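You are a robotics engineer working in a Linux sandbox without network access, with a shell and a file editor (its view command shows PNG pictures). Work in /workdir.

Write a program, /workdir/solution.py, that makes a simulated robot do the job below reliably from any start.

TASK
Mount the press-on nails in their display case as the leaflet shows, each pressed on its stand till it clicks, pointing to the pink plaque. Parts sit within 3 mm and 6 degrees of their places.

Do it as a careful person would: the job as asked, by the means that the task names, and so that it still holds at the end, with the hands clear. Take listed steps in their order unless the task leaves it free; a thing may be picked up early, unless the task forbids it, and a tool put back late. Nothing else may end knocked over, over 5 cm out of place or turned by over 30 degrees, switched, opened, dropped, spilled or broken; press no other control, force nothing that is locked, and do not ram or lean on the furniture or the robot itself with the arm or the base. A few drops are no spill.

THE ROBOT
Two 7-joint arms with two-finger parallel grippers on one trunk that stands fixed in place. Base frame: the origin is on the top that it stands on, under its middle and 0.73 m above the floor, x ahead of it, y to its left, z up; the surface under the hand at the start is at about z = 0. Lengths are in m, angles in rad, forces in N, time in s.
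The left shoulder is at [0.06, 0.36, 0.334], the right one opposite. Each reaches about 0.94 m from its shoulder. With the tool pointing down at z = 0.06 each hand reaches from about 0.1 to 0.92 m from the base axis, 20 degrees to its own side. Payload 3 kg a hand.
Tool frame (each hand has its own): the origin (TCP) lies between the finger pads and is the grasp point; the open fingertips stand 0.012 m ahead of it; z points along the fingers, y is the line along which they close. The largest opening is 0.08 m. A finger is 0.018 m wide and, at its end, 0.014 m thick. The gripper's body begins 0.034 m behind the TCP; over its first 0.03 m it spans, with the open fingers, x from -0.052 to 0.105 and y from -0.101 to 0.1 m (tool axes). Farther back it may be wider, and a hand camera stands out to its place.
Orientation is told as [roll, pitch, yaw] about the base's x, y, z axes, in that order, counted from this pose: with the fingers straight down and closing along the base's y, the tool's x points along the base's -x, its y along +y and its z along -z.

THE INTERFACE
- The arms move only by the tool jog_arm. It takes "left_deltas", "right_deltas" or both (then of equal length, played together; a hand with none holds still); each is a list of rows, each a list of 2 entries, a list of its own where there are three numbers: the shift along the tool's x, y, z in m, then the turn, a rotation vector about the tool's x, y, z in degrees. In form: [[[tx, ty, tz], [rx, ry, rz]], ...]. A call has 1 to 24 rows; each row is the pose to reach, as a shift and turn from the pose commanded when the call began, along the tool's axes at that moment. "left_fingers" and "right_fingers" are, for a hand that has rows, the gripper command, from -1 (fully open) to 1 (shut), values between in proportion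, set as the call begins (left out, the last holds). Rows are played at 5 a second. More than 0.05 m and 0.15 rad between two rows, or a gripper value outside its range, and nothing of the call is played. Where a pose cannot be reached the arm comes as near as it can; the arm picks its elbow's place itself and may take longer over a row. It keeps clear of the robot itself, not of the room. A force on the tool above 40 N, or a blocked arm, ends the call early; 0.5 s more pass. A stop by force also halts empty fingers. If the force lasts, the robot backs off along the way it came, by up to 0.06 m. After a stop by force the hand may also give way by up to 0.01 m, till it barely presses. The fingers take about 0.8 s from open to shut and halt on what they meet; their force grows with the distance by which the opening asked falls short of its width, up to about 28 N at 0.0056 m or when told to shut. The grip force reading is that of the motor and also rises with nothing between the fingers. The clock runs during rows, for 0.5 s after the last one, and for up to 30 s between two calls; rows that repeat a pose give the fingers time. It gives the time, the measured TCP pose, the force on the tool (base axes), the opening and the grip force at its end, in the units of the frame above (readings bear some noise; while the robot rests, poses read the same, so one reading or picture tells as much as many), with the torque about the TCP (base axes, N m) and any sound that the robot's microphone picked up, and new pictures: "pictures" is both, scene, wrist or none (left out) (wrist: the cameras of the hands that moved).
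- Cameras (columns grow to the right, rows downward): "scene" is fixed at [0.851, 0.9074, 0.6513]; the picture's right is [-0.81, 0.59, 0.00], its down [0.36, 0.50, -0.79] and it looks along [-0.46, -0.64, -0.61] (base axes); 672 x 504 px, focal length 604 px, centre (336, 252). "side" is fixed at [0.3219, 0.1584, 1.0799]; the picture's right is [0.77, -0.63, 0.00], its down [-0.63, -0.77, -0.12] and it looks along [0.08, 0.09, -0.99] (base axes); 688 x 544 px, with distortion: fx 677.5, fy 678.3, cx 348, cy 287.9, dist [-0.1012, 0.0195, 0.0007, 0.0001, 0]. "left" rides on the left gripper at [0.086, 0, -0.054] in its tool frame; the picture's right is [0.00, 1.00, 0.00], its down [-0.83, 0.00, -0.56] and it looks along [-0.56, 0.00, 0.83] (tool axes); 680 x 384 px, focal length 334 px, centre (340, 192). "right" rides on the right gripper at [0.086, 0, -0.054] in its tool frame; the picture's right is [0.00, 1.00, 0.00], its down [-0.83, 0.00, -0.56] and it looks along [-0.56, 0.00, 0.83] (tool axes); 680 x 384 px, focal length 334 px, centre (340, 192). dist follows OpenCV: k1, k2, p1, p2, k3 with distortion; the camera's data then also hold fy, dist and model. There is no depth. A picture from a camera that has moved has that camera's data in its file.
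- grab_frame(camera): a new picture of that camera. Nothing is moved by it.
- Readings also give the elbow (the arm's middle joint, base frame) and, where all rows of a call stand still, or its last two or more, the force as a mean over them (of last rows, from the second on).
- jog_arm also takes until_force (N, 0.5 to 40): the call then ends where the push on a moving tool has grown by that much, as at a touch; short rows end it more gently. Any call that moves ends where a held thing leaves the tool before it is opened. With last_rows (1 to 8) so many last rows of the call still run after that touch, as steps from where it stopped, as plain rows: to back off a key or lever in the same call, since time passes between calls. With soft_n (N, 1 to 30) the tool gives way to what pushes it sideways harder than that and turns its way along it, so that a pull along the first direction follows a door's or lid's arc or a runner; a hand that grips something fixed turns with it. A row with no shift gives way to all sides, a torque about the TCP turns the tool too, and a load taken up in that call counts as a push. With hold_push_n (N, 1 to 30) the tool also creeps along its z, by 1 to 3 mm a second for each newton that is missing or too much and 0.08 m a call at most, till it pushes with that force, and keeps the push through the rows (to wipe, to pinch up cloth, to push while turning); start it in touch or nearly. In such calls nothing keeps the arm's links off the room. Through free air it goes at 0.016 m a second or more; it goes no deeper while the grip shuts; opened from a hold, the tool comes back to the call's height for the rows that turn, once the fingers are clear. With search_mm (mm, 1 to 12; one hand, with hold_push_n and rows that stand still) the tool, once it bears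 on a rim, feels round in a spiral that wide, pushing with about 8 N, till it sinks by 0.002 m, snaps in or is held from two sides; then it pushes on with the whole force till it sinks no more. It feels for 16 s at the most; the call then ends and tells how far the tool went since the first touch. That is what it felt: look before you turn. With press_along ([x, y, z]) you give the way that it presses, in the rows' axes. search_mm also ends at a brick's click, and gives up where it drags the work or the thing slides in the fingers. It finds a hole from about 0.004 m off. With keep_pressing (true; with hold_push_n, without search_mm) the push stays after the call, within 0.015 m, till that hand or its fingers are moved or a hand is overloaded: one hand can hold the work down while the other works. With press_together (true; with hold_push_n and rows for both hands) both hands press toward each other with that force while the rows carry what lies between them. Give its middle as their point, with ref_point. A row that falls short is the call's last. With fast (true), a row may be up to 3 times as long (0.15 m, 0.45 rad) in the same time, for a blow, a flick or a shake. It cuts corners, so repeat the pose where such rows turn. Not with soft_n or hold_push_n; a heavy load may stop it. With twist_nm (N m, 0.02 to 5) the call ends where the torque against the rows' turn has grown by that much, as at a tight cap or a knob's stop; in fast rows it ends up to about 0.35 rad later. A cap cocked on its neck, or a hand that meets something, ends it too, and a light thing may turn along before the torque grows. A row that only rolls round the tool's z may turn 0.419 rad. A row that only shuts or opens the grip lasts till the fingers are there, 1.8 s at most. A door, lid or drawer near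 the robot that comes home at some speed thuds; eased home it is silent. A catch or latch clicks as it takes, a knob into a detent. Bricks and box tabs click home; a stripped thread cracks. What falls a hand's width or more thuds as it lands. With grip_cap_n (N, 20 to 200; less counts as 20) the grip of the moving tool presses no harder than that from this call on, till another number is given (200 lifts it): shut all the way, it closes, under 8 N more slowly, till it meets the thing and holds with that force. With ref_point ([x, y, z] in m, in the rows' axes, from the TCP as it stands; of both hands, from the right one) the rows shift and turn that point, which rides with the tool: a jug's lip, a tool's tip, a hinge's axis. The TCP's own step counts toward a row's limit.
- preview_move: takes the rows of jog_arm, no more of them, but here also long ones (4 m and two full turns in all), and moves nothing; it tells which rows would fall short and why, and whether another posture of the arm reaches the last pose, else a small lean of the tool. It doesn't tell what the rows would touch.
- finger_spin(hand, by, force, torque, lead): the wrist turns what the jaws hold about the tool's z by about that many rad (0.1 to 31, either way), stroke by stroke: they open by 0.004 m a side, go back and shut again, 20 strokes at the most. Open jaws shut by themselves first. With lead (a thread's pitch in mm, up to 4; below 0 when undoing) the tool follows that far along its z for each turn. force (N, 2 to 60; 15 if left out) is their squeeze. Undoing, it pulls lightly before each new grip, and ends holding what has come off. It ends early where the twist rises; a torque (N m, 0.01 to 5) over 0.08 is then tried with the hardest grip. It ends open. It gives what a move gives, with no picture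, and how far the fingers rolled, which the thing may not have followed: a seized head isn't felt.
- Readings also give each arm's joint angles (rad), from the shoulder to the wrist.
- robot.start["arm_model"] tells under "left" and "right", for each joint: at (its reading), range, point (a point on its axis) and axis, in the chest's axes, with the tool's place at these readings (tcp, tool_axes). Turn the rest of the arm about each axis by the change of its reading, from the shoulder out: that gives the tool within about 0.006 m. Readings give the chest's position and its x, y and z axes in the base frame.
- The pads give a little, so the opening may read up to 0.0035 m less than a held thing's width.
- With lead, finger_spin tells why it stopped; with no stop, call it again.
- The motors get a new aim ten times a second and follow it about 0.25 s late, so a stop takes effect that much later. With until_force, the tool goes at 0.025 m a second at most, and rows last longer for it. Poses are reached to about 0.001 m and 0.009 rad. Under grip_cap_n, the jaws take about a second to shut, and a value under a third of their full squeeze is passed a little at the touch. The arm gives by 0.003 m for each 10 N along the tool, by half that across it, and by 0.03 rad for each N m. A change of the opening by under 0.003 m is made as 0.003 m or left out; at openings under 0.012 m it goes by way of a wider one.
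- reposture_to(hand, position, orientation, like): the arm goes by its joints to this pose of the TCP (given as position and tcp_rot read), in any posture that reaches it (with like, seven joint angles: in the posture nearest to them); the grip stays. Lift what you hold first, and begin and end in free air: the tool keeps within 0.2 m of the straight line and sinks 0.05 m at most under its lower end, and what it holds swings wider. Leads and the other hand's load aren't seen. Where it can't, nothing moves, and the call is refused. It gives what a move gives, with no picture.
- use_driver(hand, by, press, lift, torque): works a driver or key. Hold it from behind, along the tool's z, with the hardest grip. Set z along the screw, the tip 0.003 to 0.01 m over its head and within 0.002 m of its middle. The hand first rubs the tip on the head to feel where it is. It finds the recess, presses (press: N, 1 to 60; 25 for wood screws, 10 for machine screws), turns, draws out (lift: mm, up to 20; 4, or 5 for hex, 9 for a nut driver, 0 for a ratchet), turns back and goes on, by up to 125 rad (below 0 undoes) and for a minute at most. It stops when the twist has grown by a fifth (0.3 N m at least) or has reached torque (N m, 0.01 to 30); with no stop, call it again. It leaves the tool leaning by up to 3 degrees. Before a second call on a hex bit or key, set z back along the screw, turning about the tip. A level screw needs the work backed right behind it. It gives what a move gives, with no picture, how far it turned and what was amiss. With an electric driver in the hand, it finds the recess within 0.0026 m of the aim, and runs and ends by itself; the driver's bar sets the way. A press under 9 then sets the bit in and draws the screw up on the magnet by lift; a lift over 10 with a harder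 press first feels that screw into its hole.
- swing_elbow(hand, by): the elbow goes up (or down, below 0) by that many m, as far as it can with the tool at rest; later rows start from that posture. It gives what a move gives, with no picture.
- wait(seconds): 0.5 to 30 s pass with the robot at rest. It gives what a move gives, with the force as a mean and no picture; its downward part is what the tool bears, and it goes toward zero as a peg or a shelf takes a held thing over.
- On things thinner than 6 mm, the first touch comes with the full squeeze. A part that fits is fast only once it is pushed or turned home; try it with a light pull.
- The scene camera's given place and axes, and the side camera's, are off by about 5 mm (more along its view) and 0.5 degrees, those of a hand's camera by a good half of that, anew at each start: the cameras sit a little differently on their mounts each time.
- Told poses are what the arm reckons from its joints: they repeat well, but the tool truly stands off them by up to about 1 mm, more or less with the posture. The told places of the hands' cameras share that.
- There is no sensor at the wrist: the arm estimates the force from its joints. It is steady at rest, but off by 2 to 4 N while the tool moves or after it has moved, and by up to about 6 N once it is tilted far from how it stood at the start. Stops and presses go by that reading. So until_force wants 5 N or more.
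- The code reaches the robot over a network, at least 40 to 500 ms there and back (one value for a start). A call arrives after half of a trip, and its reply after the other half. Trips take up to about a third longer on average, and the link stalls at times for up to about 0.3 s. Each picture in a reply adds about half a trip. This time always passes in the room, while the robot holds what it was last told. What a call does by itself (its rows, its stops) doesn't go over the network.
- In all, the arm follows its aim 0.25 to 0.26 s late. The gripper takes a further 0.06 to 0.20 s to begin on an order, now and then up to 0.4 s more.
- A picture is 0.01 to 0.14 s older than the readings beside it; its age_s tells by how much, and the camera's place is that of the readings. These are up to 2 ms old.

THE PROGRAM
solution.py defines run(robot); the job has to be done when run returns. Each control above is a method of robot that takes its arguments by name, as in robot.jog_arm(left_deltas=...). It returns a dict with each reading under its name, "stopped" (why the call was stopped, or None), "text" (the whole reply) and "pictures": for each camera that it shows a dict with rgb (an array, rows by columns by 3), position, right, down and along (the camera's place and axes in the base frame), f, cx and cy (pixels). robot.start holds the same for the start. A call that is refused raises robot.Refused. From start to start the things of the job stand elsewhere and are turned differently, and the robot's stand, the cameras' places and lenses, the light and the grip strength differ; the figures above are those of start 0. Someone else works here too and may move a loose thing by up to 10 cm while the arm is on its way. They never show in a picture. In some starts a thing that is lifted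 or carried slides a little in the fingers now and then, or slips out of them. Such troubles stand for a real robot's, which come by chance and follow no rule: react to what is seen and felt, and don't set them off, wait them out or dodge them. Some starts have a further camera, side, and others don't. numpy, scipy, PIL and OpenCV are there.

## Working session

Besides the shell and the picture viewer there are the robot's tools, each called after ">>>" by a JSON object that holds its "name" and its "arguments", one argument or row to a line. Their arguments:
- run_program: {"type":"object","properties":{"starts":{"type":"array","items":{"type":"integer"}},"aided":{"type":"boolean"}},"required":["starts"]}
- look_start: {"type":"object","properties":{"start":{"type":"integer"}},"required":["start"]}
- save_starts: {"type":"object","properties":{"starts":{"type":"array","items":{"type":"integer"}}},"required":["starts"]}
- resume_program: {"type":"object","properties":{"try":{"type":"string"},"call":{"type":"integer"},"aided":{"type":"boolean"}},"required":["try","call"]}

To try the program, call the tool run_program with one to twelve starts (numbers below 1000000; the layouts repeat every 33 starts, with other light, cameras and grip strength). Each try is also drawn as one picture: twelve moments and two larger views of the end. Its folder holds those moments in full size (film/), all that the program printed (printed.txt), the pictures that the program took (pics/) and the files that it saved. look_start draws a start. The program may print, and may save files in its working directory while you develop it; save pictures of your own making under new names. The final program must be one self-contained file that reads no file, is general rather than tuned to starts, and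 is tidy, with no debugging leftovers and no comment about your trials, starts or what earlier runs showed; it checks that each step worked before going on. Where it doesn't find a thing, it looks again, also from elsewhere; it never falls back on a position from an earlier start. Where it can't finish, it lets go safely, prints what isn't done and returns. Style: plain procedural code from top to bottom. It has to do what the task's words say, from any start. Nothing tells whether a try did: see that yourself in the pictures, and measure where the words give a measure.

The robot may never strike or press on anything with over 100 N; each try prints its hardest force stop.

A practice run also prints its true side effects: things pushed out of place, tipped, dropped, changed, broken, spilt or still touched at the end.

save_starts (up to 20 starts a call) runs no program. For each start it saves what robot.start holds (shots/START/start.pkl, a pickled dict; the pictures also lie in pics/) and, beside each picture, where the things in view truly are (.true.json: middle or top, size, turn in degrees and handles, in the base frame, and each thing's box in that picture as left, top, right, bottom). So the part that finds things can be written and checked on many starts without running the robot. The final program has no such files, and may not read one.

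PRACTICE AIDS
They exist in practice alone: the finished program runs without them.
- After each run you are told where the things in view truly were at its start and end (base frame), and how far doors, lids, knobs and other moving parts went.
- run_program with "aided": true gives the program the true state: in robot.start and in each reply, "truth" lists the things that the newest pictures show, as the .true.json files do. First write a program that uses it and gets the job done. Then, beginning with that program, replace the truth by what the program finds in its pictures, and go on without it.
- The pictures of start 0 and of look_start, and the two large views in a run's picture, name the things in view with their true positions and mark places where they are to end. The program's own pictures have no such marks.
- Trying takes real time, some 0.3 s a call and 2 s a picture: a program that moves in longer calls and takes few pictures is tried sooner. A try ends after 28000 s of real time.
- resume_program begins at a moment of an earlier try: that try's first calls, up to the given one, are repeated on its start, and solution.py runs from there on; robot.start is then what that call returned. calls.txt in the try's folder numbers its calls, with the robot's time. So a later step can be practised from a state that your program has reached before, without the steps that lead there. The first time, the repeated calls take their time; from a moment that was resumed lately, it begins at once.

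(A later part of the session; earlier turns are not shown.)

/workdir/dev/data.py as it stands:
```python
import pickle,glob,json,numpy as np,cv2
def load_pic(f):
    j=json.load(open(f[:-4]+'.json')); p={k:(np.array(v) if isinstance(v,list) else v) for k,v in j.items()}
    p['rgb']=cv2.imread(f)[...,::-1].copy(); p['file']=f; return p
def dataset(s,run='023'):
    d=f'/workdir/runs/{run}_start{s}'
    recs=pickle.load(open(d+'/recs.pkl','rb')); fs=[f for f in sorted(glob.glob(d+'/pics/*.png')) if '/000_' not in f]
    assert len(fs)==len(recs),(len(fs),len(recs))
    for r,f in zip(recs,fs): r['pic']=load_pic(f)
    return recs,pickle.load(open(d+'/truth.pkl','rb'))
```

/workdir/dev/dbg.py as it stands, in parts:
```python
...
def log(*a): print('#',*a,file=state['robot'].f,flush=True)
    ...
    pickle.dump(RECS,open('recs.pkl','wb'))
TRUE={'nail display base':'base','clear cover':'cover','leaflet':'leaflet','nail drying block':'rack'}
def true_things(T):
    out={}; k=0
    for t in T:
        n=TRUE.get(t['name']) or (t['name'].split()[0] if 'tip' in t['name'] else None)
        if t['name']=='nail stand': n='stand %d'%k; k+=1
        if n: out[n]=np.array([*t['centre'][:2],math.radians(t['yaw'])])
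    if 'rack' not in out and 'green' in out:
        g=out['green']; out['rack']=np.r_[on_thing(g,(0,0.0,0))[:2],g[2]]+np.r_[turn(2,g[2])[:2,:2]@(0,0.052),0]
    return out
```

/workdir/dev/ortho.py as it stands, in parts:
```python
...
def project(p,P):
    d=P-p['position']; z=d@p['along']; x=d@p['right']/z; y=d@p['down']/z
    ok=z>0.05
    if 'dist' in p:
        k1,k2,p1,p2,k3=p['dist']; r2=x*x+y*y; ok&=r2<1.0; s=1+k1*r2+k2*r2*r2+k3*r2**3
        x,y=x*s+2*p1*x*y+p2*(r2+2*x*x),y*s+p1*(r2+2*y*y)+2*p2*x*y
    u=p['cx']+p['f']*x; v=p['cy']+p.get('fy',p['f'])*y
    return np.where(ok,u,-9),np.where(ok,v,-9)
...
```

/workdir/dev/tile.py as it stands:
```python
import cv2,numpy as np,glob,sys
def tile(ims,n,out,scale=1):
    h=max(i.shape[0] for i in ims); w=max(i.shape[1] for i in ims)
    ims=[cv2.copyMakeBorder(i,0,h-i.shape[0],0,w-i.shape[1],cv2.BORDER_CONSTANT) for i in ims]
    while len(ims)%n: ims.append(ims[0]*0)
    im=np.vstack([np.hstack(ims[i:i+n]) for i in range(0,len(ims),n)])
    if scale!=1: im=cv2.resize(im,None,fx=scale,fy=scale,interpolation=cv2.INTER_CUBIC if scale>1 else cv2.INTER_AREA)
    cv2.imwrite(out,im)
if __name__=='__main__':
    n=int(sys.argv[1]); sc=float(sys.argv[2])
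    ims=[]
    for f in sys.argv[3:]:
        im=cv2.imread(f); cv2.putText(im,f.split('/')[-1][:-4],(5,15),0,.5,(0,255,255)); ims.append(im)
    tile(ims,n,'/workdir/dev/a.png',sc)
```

View /workdir/dev/a.png

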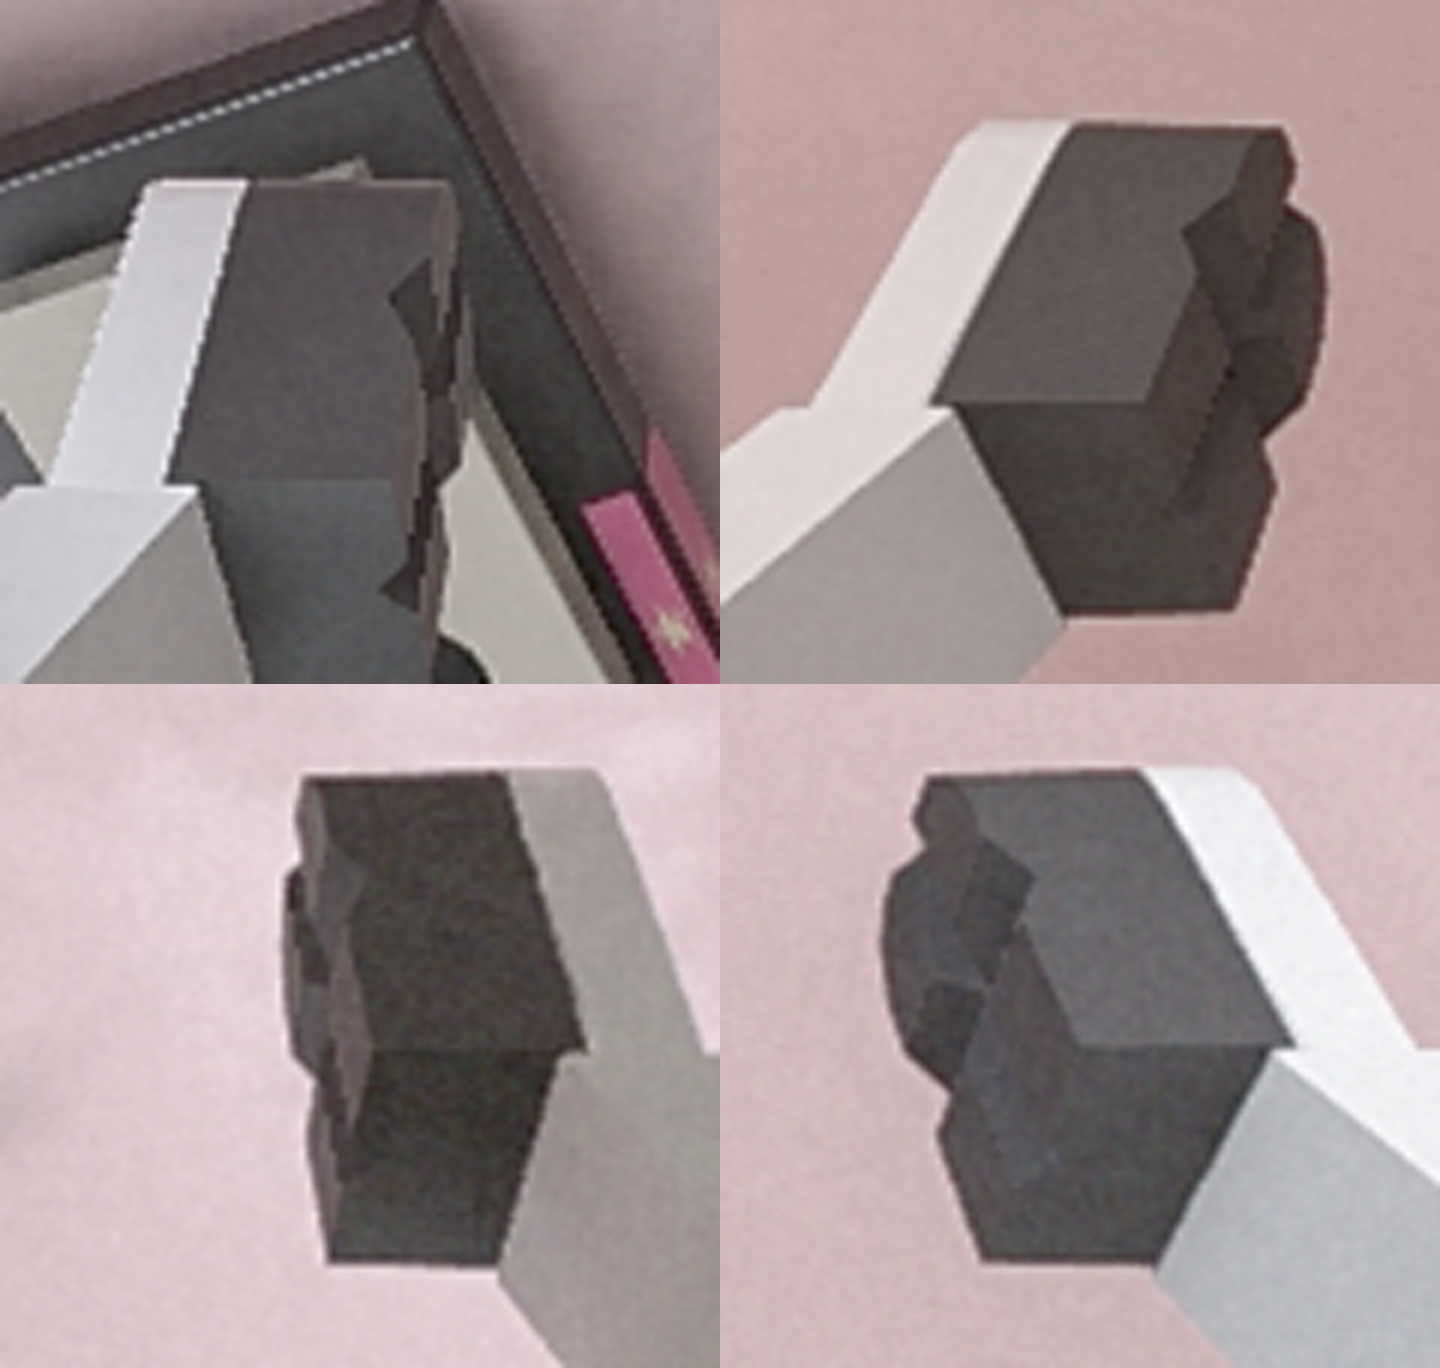

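View /workdir/dev/b.png

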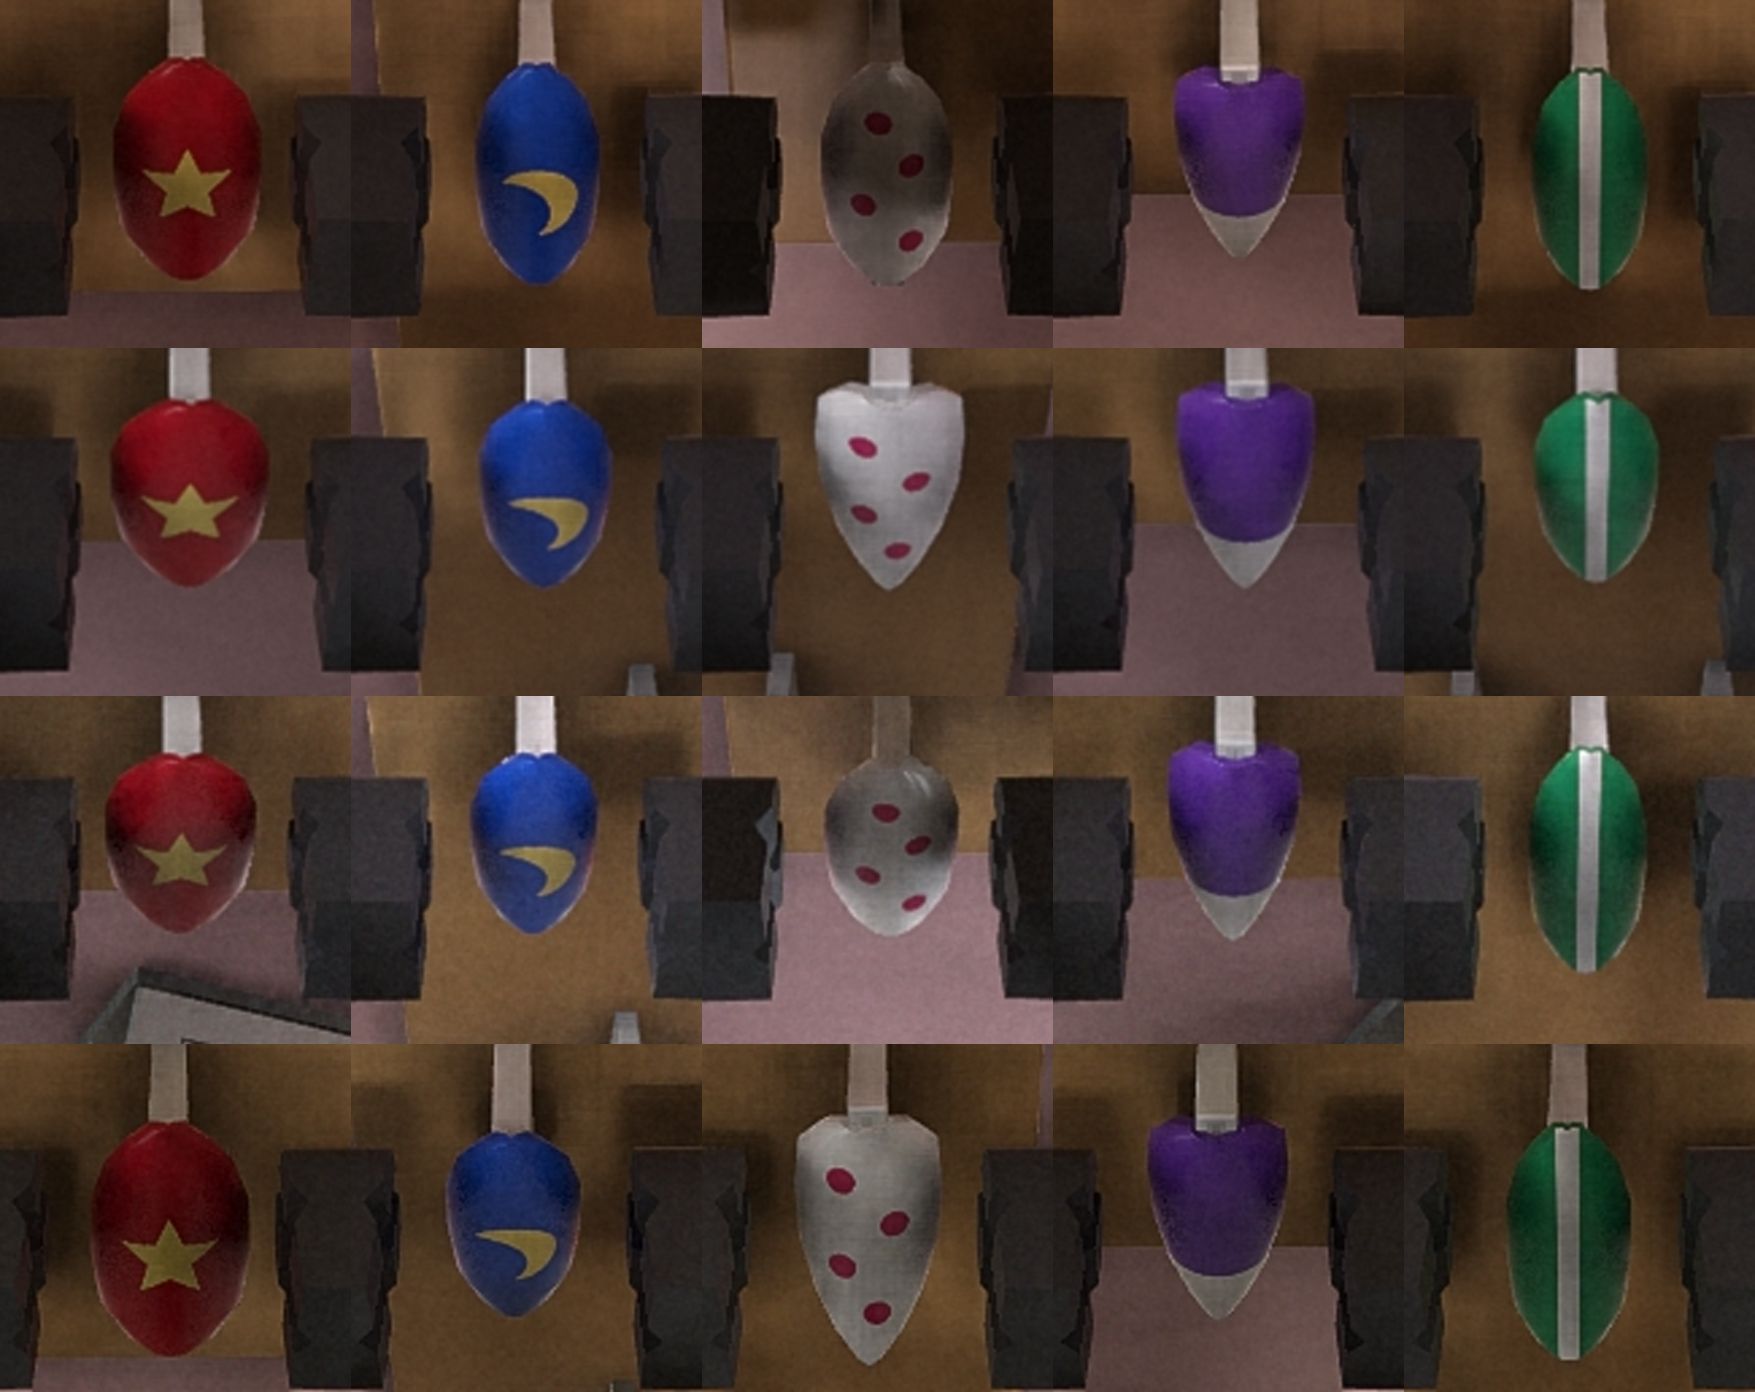

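```bash
cd /workdir/dev; cat > col.py <<'E'
from data import *
import math
from ortho import project
def tpose(t): return np.array([*t['centre'][:2],math.radians(t['yaw'])])
def on(p,P):
    c,s=math.cos(p[2]),math.sin(p[2]); return np.asarray(P,float)@np.array([[c,s,0],[-s,c,0],[0,0,1]])+(p[0],p[1],0)
rng=np.random.default_rng(0)
S={}
tabs=[]
for s in range(33,45):
    recs,T=dataset(s)
    if s==33:
        for t in T: print(t)
    for r in recs:
        p=r['pic']; im=cv2.GaussianBlur(p['rgb'].astype('f'),(0,0),.8)+4
        L=np.log(im); F=np.stack([L[...,0]-L[...,1],L[...,2]-L[...,1],L.mean(-1)],-1)
        pk=(F[...,0]+F[...,1]>.15)&(F[...,1]>-.15)&(F[...,0]+F[...,1]<.6)&(F[...,2]>3.6)
        tab=np.median(F[pk],0); tabs.append((s,r['tag'],pk.mean(),*tab))
        F=F-tab
        def add(k,P):
            u,v=project(p,P); ok=(u>1)&(u<678)&(v>1)&(v<(275 if not r['tag'].startswith('low') else 380))
            if ok.any(): S.setdefault(k,[]).append(F[v[ok].round().astype(int),u[ok].round().astype(int)])
        S.setdefault('table',[]).append(F[pk][rng.integers(0,pk.sum(),60)])
        for t in T:
            n=t['name']; q=tpose(t); U=lambda a,b,z,m=20:np.c_[rng.uniform(-a,a,m),rng.uniform(-b,b,m),np.full(m,z)]
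            if n=='nail display base':
                add('insert',on(q,U(.09,.001,.021)+(0,.017,0))); add('plinth',on(q,U(.001,.025,.014)+(.1075,0,0)));add('plaque',on(q,U(.035,.0005,.014)+(0,-.031,0)))
                add('hole',on(q,U(.002,.002,.016)))
            if n=='clear cover': add('cover',on(q,U(.08,.015,.05)))
            if n=='nail stand': add('stand',on(q,U(.004,.004,.008,8)))
            if n=='nail drying block': add('rack',on(q,U(.05,.015,.01)))
            if 'tip' in n and r['tag'].startswith(('low','hover')): add(n.split()[0],on(q,U(.004,.008,.031)))
            if n=='leaflet': add('leaflet',on(q,U(.18,.0,.05)+(0,-.067,0)))
import matplotlib; matplotlib.use('Agg')
import matplotlib.pyplot as plt
fig,ax=plt.subplots(2,2,figsize=(16,14))
col=dict(table='pink',insert='c',plinth='k',hole='k',plaque='m',cover='gray',stand='gold',rack='brown',red='r',blue='b',green='g',white='lime',purple='purple',leaflet='olive')
for k,v in S.items():
    v=np.concatenate(v); v=v[rng.integers(0,len(v),700)]
    ax[0,0].scatter(v[:,0],v[:,1],s=3,c=col[k]); ax[0,1].scatter(v[:,0],v[:,1],s=3,c=col[k]); ax[1,0].scatter(v[:,0]+v[:,1],v[:,2],s=3,c=col[k])
    print(k,*[np.percentile(v[:,i],[5,25,50,75,95]).round(2) for i in range(3)])
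ax[0,1].axis([-.45,.25,-.5,.3]); ax[1,0].axis([-.8,.4,-2.3,1.2])
t=np.array([x[2:] for x in tabs]); ax[1,1].scatter(t[:,1],t[:,2],c=[x[0] for x in tabs],s=t[:,0]*40,cmap='tab20')
for a in ax.flat: a.grid()
plt.tight_layout(); plt.savefig('a.png',dpi=90)
E
python3 col.py
```

```text
{'name': 'nail display base', 'centre': [0.269, 0.308, 0.011], 'size': [0.226, 0.07, 0.021], 'yaw': -54.0, 'tilt': 0, 'foot_top_z': [0.0, 0.021]}
{'name': 'nail stand', 'centre': [0.462, 0.322, 0.023], 'size': [0.022, 0.022, 0.046], 'yaw': -122.0, 'tilt': 0, 'foot_top_z': [0.0, 0.046]}
{'name': 'nail stand', 'centre': [0.359, 0.427, 0.023], 'size': [0.022, 0.022, 0.046], 'yaw': 34.0, 'tilt': 0, 'foot_top_z': [0.0, 0.046]}
{'name': 'nail stand', 'centre': [0.542, 0.377, 0.023], 'size': [0.022, 0.022, 0.046], 'yaw': -155.0, 'tilt': 0, 'foot_top_z': [0.0, 0.046]}
{'name': 'nail stand', 'centre': [0.61, 0.488, 0.023], 'size': [0.022, 0.022, 0.046], 'yaw': 155.0, 'tilt': 0, 'foot_top_z': [0.0, 0.046]}
{'name': 'nail stand', 'centre': [0.391, 0.106, 0.023], 'size': [0.022, 0.022, 0.046], 'yaw': -98.0, 'tilt': 0, 'foot_top_z': [0.0, 0.046]}
{'name': 'clear cover', 'centre': [0.47, 0.231, 0.034], 'size': [0.21, 0.054, 0.068], 'yaw': -138.0, 'tilt': 0, 'foot_top_z': [0.0, 0.068]}
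{'name': 'red nail tip', 'centre': [0.136, 0.153, 0.03], 'size': [0.018, 0.028, 0.006], 'yaw': -137.0, 'tilt': 0, 'foot_top_z': [0.027, 0.033]}
{'name': 'blue nail tip', 'centre': [0.029, 0.176, 0.03], 'size': [0.015, 0.028, 0.006], 'yaw': -137.0, 'tilt': 0, 'foot_top_z': [0.027, 0.034]}
{'name': 'white nail tip', 'centre': [0.09, 0.229, 0.03], 'size': [0.016, 0.028, 0.006], 'yaw': 43.0, 'tilt': 0, 'foot_top_z': [0.027, 0.034]}
{'name': 'purple nail tip', 'centre': [0.107, 0.12, 0.03], 'size': [0.015, 0.028, 0.006], 'yaw': 43.0, 'tilt': 0, 'foot_top_z': [0.027, 0.034]}
{'name': 'green nail tip', 'centre': [0.059, 0.204, 0.031], 'size': [0.014, 0.028, 0.006], 'yaw': -137.0, 'tilt': 0, 'foot_top_z': [0.027, 0.034]}
{'name': 'leaflet', 'centre': [0.703, 0.091, 0.133], 'size': [0.42, 0.193, 0.265], 'yaw': -146.0, 'tilt': 0, 'foot_top_z': [0.0, 0.265]}
{'name': 'nail polish bottle', 'centre': [0.265, -0.4, 0.037], 'size': [0.03, 0.03, 0.074], 'yaw': -149.0, 'tilt': 0, 'foot_top_z': [0.0, 0.074]}
{'name': 'nail polish bottle', 'centre': [0.209, -0.506, 0.037], 'size': [0.03, 0.03, 0.074], 'yaw': -128.0, 'tilt': 0, 'foot_top_z': [0.0, 0.074]}
{'name': 'nail drying block', 'centre': [0.094, 0.166, 0.016], 'size': [0.124, 0.16, 0.032], 'yaw': -137.0, 'tilt': 0, 'foot_top_z': [0.0, 0.032]}Traceback (most recent call last):
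  File "/workdir/dev/col.py", line 34, in <module>
    import matplotlib; matplotlib.use('Agg')
    ^^^^^^^^^^^^^^^^^
ModuleNotFoundError: No module named 'matplotlib'
```

```bash
cd /workdir/dev; cat > plot.py <<'E'
import cv2,numpy as np
def canvas(x0,x1,y0,y1,step=(.1,.1),W=800,H=640):
    im=np.full((H,W,3),255,np.uint8)
    P=lambda x,y:(int((x-x0)/(x1-x0)*W),int(H-(y-y0)/(y1-y0)*H))
    for x in np.arange(np.ceil(x0/step[0])*step[0],x1,step[0]): cv2.line(im,P(x,y0),P(x,y1),(220,220,220)); cv2.putText(im,'%.2g'%round(x,5),(P(x,0)[0],H-4),0,.4,(0,0,0))
    for y in np.arange(np.ceil(y0/step[1])*step[1],y1,step[1]): cv2.line(im,P(x0,y),P(x1,y),(220,220,220)); cv2.putText(im,'%.2g'%round(y,5),(2,P(0,y)[1]),0,.4,(0,0,0))
    def dots(X,Y,c,r=1):
        for x,y in zip(X,Y): cv2.circle(im,P(x,y),r,c,-1)
    return im,dots
E
python3 - <<'E'
s=open('col.py').read()
s=s[:s.index('import matplotlib')].replace("    if s==33:\n        for t in T: print(t)\n","")
s+='''
from plot import canvas
from tile import tile
col=dict(table=(200,170,255),insert=(255,255,0),plinth=(0,0,0),hole=(0,0,0),plaque=(255,0,255),cover=(128,128,128),stand=(0,200,255),rack=(20,70,140),red=(0,0,255),blue=(255,0,0),green=(0,140,0),white=(0,255,0),purple=(160,0,130),leaflet=(0,140,140))
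A,a=canvas(-2,2.5,-2,1.7,(.5,.5)); B,b=canvas(-.45,.3,-.6,.3); C,c=canvas(-.8,.4,-2.3,1.2,(.1,.25)); D,d=canvas(0,.5,-.2,.3)
for k,v in S.items():
    v=np.concatenate(v); v=v[rng.integers(0,len(v),600)]
    a(v[:,0],v[:,1],col[k]); b(v[:,0],v[:,1],col[k]); c(v[:,0]+v[:,1],v[:,2],col[k])
    print(k,*[np.percentile(v[:,i],[5,25,50,75,95]).round(2) for i in range(3)])
for t in tabs: d([t[3]],[t[4]],tuple(int(x) for x in np.random.default_rng(t[0]).integers(0,230,3)),2+int(t[2]*4))
tile([A,B,C,D],2,'a.png')
'''
open('col.py','w').write(s)
E
python3 col.py
```

```text
table [-0.06 -0.02 -0.    0.02  0.05] [-0.03 -0.01  0.    0.01  0.02] [-0.4  -0.12  0.01  0.11  0.33]
insert [-0.2  -0.18 -0.17 -0.16 -0.14] [-0.1  -0.08 -0.07 -0.06 -0.05] [-0.07  0.11  0.23  0.36  0.55]
plinth [-0.21 -0.17 -0.15 -0.1   0.  ] [-0.11 -0.06 -0.01  0.02  0.05] [-1.94 -1.66 -1.37 -0.68  0.08]
plaque [-0.    0.17  0.34  0.5   0.61] [-0.04  0.07  0.17  0.28  0.36] [-0.85 -0.36 -0.13  0.03  0.29]
hole [-0.23 -0.2  -0.17 -0.15 -0.08] [-0.08 -0.02  0.02  0.04  0.06] [-2.22 -1.86 -1.61 -1.33 -0.13]
stand [-0.08  0.12  0.21  0.3   0.36] [-1.37 -1.17 -1.05 -0.88 -0.33] [-1.29 -1.06 -0.87 -0.65  0.02]
cover [-0.15 -0.11 -0.09 -0.08 -0.05] [-0.02  0.    0.01  0.02  0.03] [-0.4  -0.25 -0.13 -0.06  0.04]
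leaflet [-0.2  -0.18 -0.17 -0.14 -0.01] [-0.1  -0.06 -0.05 -0.04  0.01] [-0.66 -0.12  0.14  0.29  0.4 ]
rack [-0.15  0.03  0.05  0.07  0.12] [-0.49 -0.46 -0.43 -0.36 -0.01] [-1.01 -0.46 -0.27 -0.12  0.16]
red [-0.08  0.07  0.82  1.32  1.63] [-0.66 -0.46  0.    0.15  0.3 ] [-1.42 -0.96 -0.75 -0.19  0.23]
purple [-0.18  0.07  0.24  0.36  0.42] [-0.04  0.38  0.79  0.96  1.04] [-0.91 -0.65 -0.42 -0.22  0.39]
blue [-0.96 -0.71 -0.45 -0.18 -0.04] [-0.61  0.06  0.56  0.75  0.85] [-1.11 -0.74 -0.42 -0.1   0.32]
white [-0.21 -0.19 -0.17 -0.13  0.32] [-0.09 -0.05 -0.03 -0.02  0.14] [-0.54 -0.04  0.19  0.39  0.52]
green [-1.44 -1.14 -0.65 -0.26 -0.17] [-0.47 -0.41 -0.3  -0.09 -0.04] [-1.3  -0.7  -0.33  0.07  0.43]
```

View /workdir/dev/a.png

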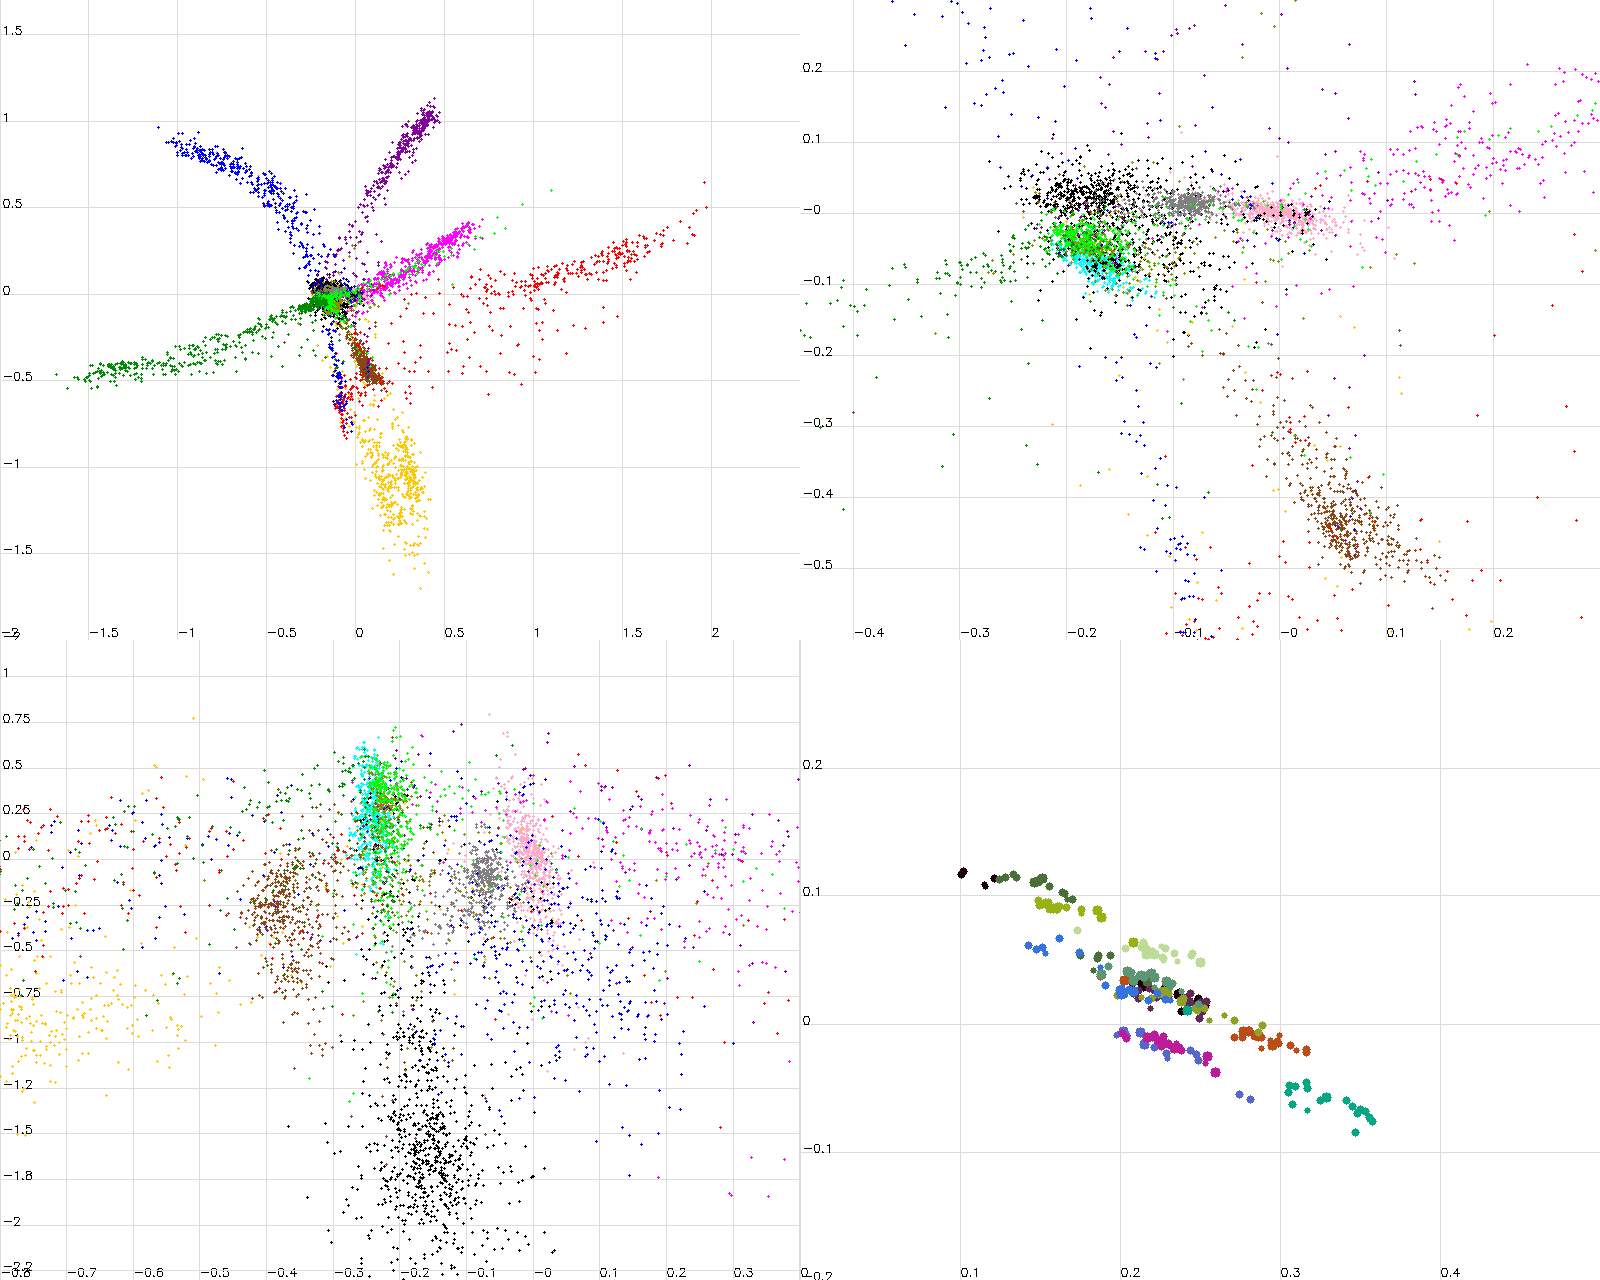

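```bash
cd /workdir/dev; cat > zz.py <<'E'
from data import *
from tile import tile
from ortho import project
import math
C=[]
for s in range(33,45):
    recs,T=dataset(s)
    for r in recs:
        p=r['pic']
        for t in T:
            if t['name']=='nail stand':
                c=np.array(t['centre']); u,v=project(p,np.array([c-(0,0,.023),c+(0,0,.023)]))
                if (u>25).all() and (u<655).all() and (v>25).all() and (v<280).all():
                    C.append((math.hypot(u[1]-u[0],v[1]-v[0]),s,u.mean(),v.mean(),p))
C.sort(key=lambda c:-c[0])
ims=[]
for L,s,u,v,p in C[:6]:
    im=cv2.getRectSubPix(p['rgb'][...,::-1].copy(),(130,130),(u,v)); ims.append(cv2.resize((255*(im/255.)**.7).astype('uint8'),None,fx=4,fy=4,interpolation=cv2.INTER_CUBIC))
for s,box in ((38,(250,370,150,280)),(35,(290,410,240,370)),(40,(320,450,0,130))):
    recs,T=dataset(s)
    r=[r for r in recs if r['tag']=={38:'hover stand 3',35:'hover cover',40:'hover base'}[s]][0]
    if s==38: box=(270,400,205,335)
    if s==40: box=(400,530,0,130)
    im=r['pic']['rgb'][box[2]:box[3],box[0]:box[1],::-1]; ims.append(cv2.resize((255*(im/255.)**.7).astype('uint8'),None,fx=4,fy=4,interpolation=cv2.INTER_CUBIC))
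tile(ims,3,'a.png')
E
python3 zz.py
```

```text
(no output)
```

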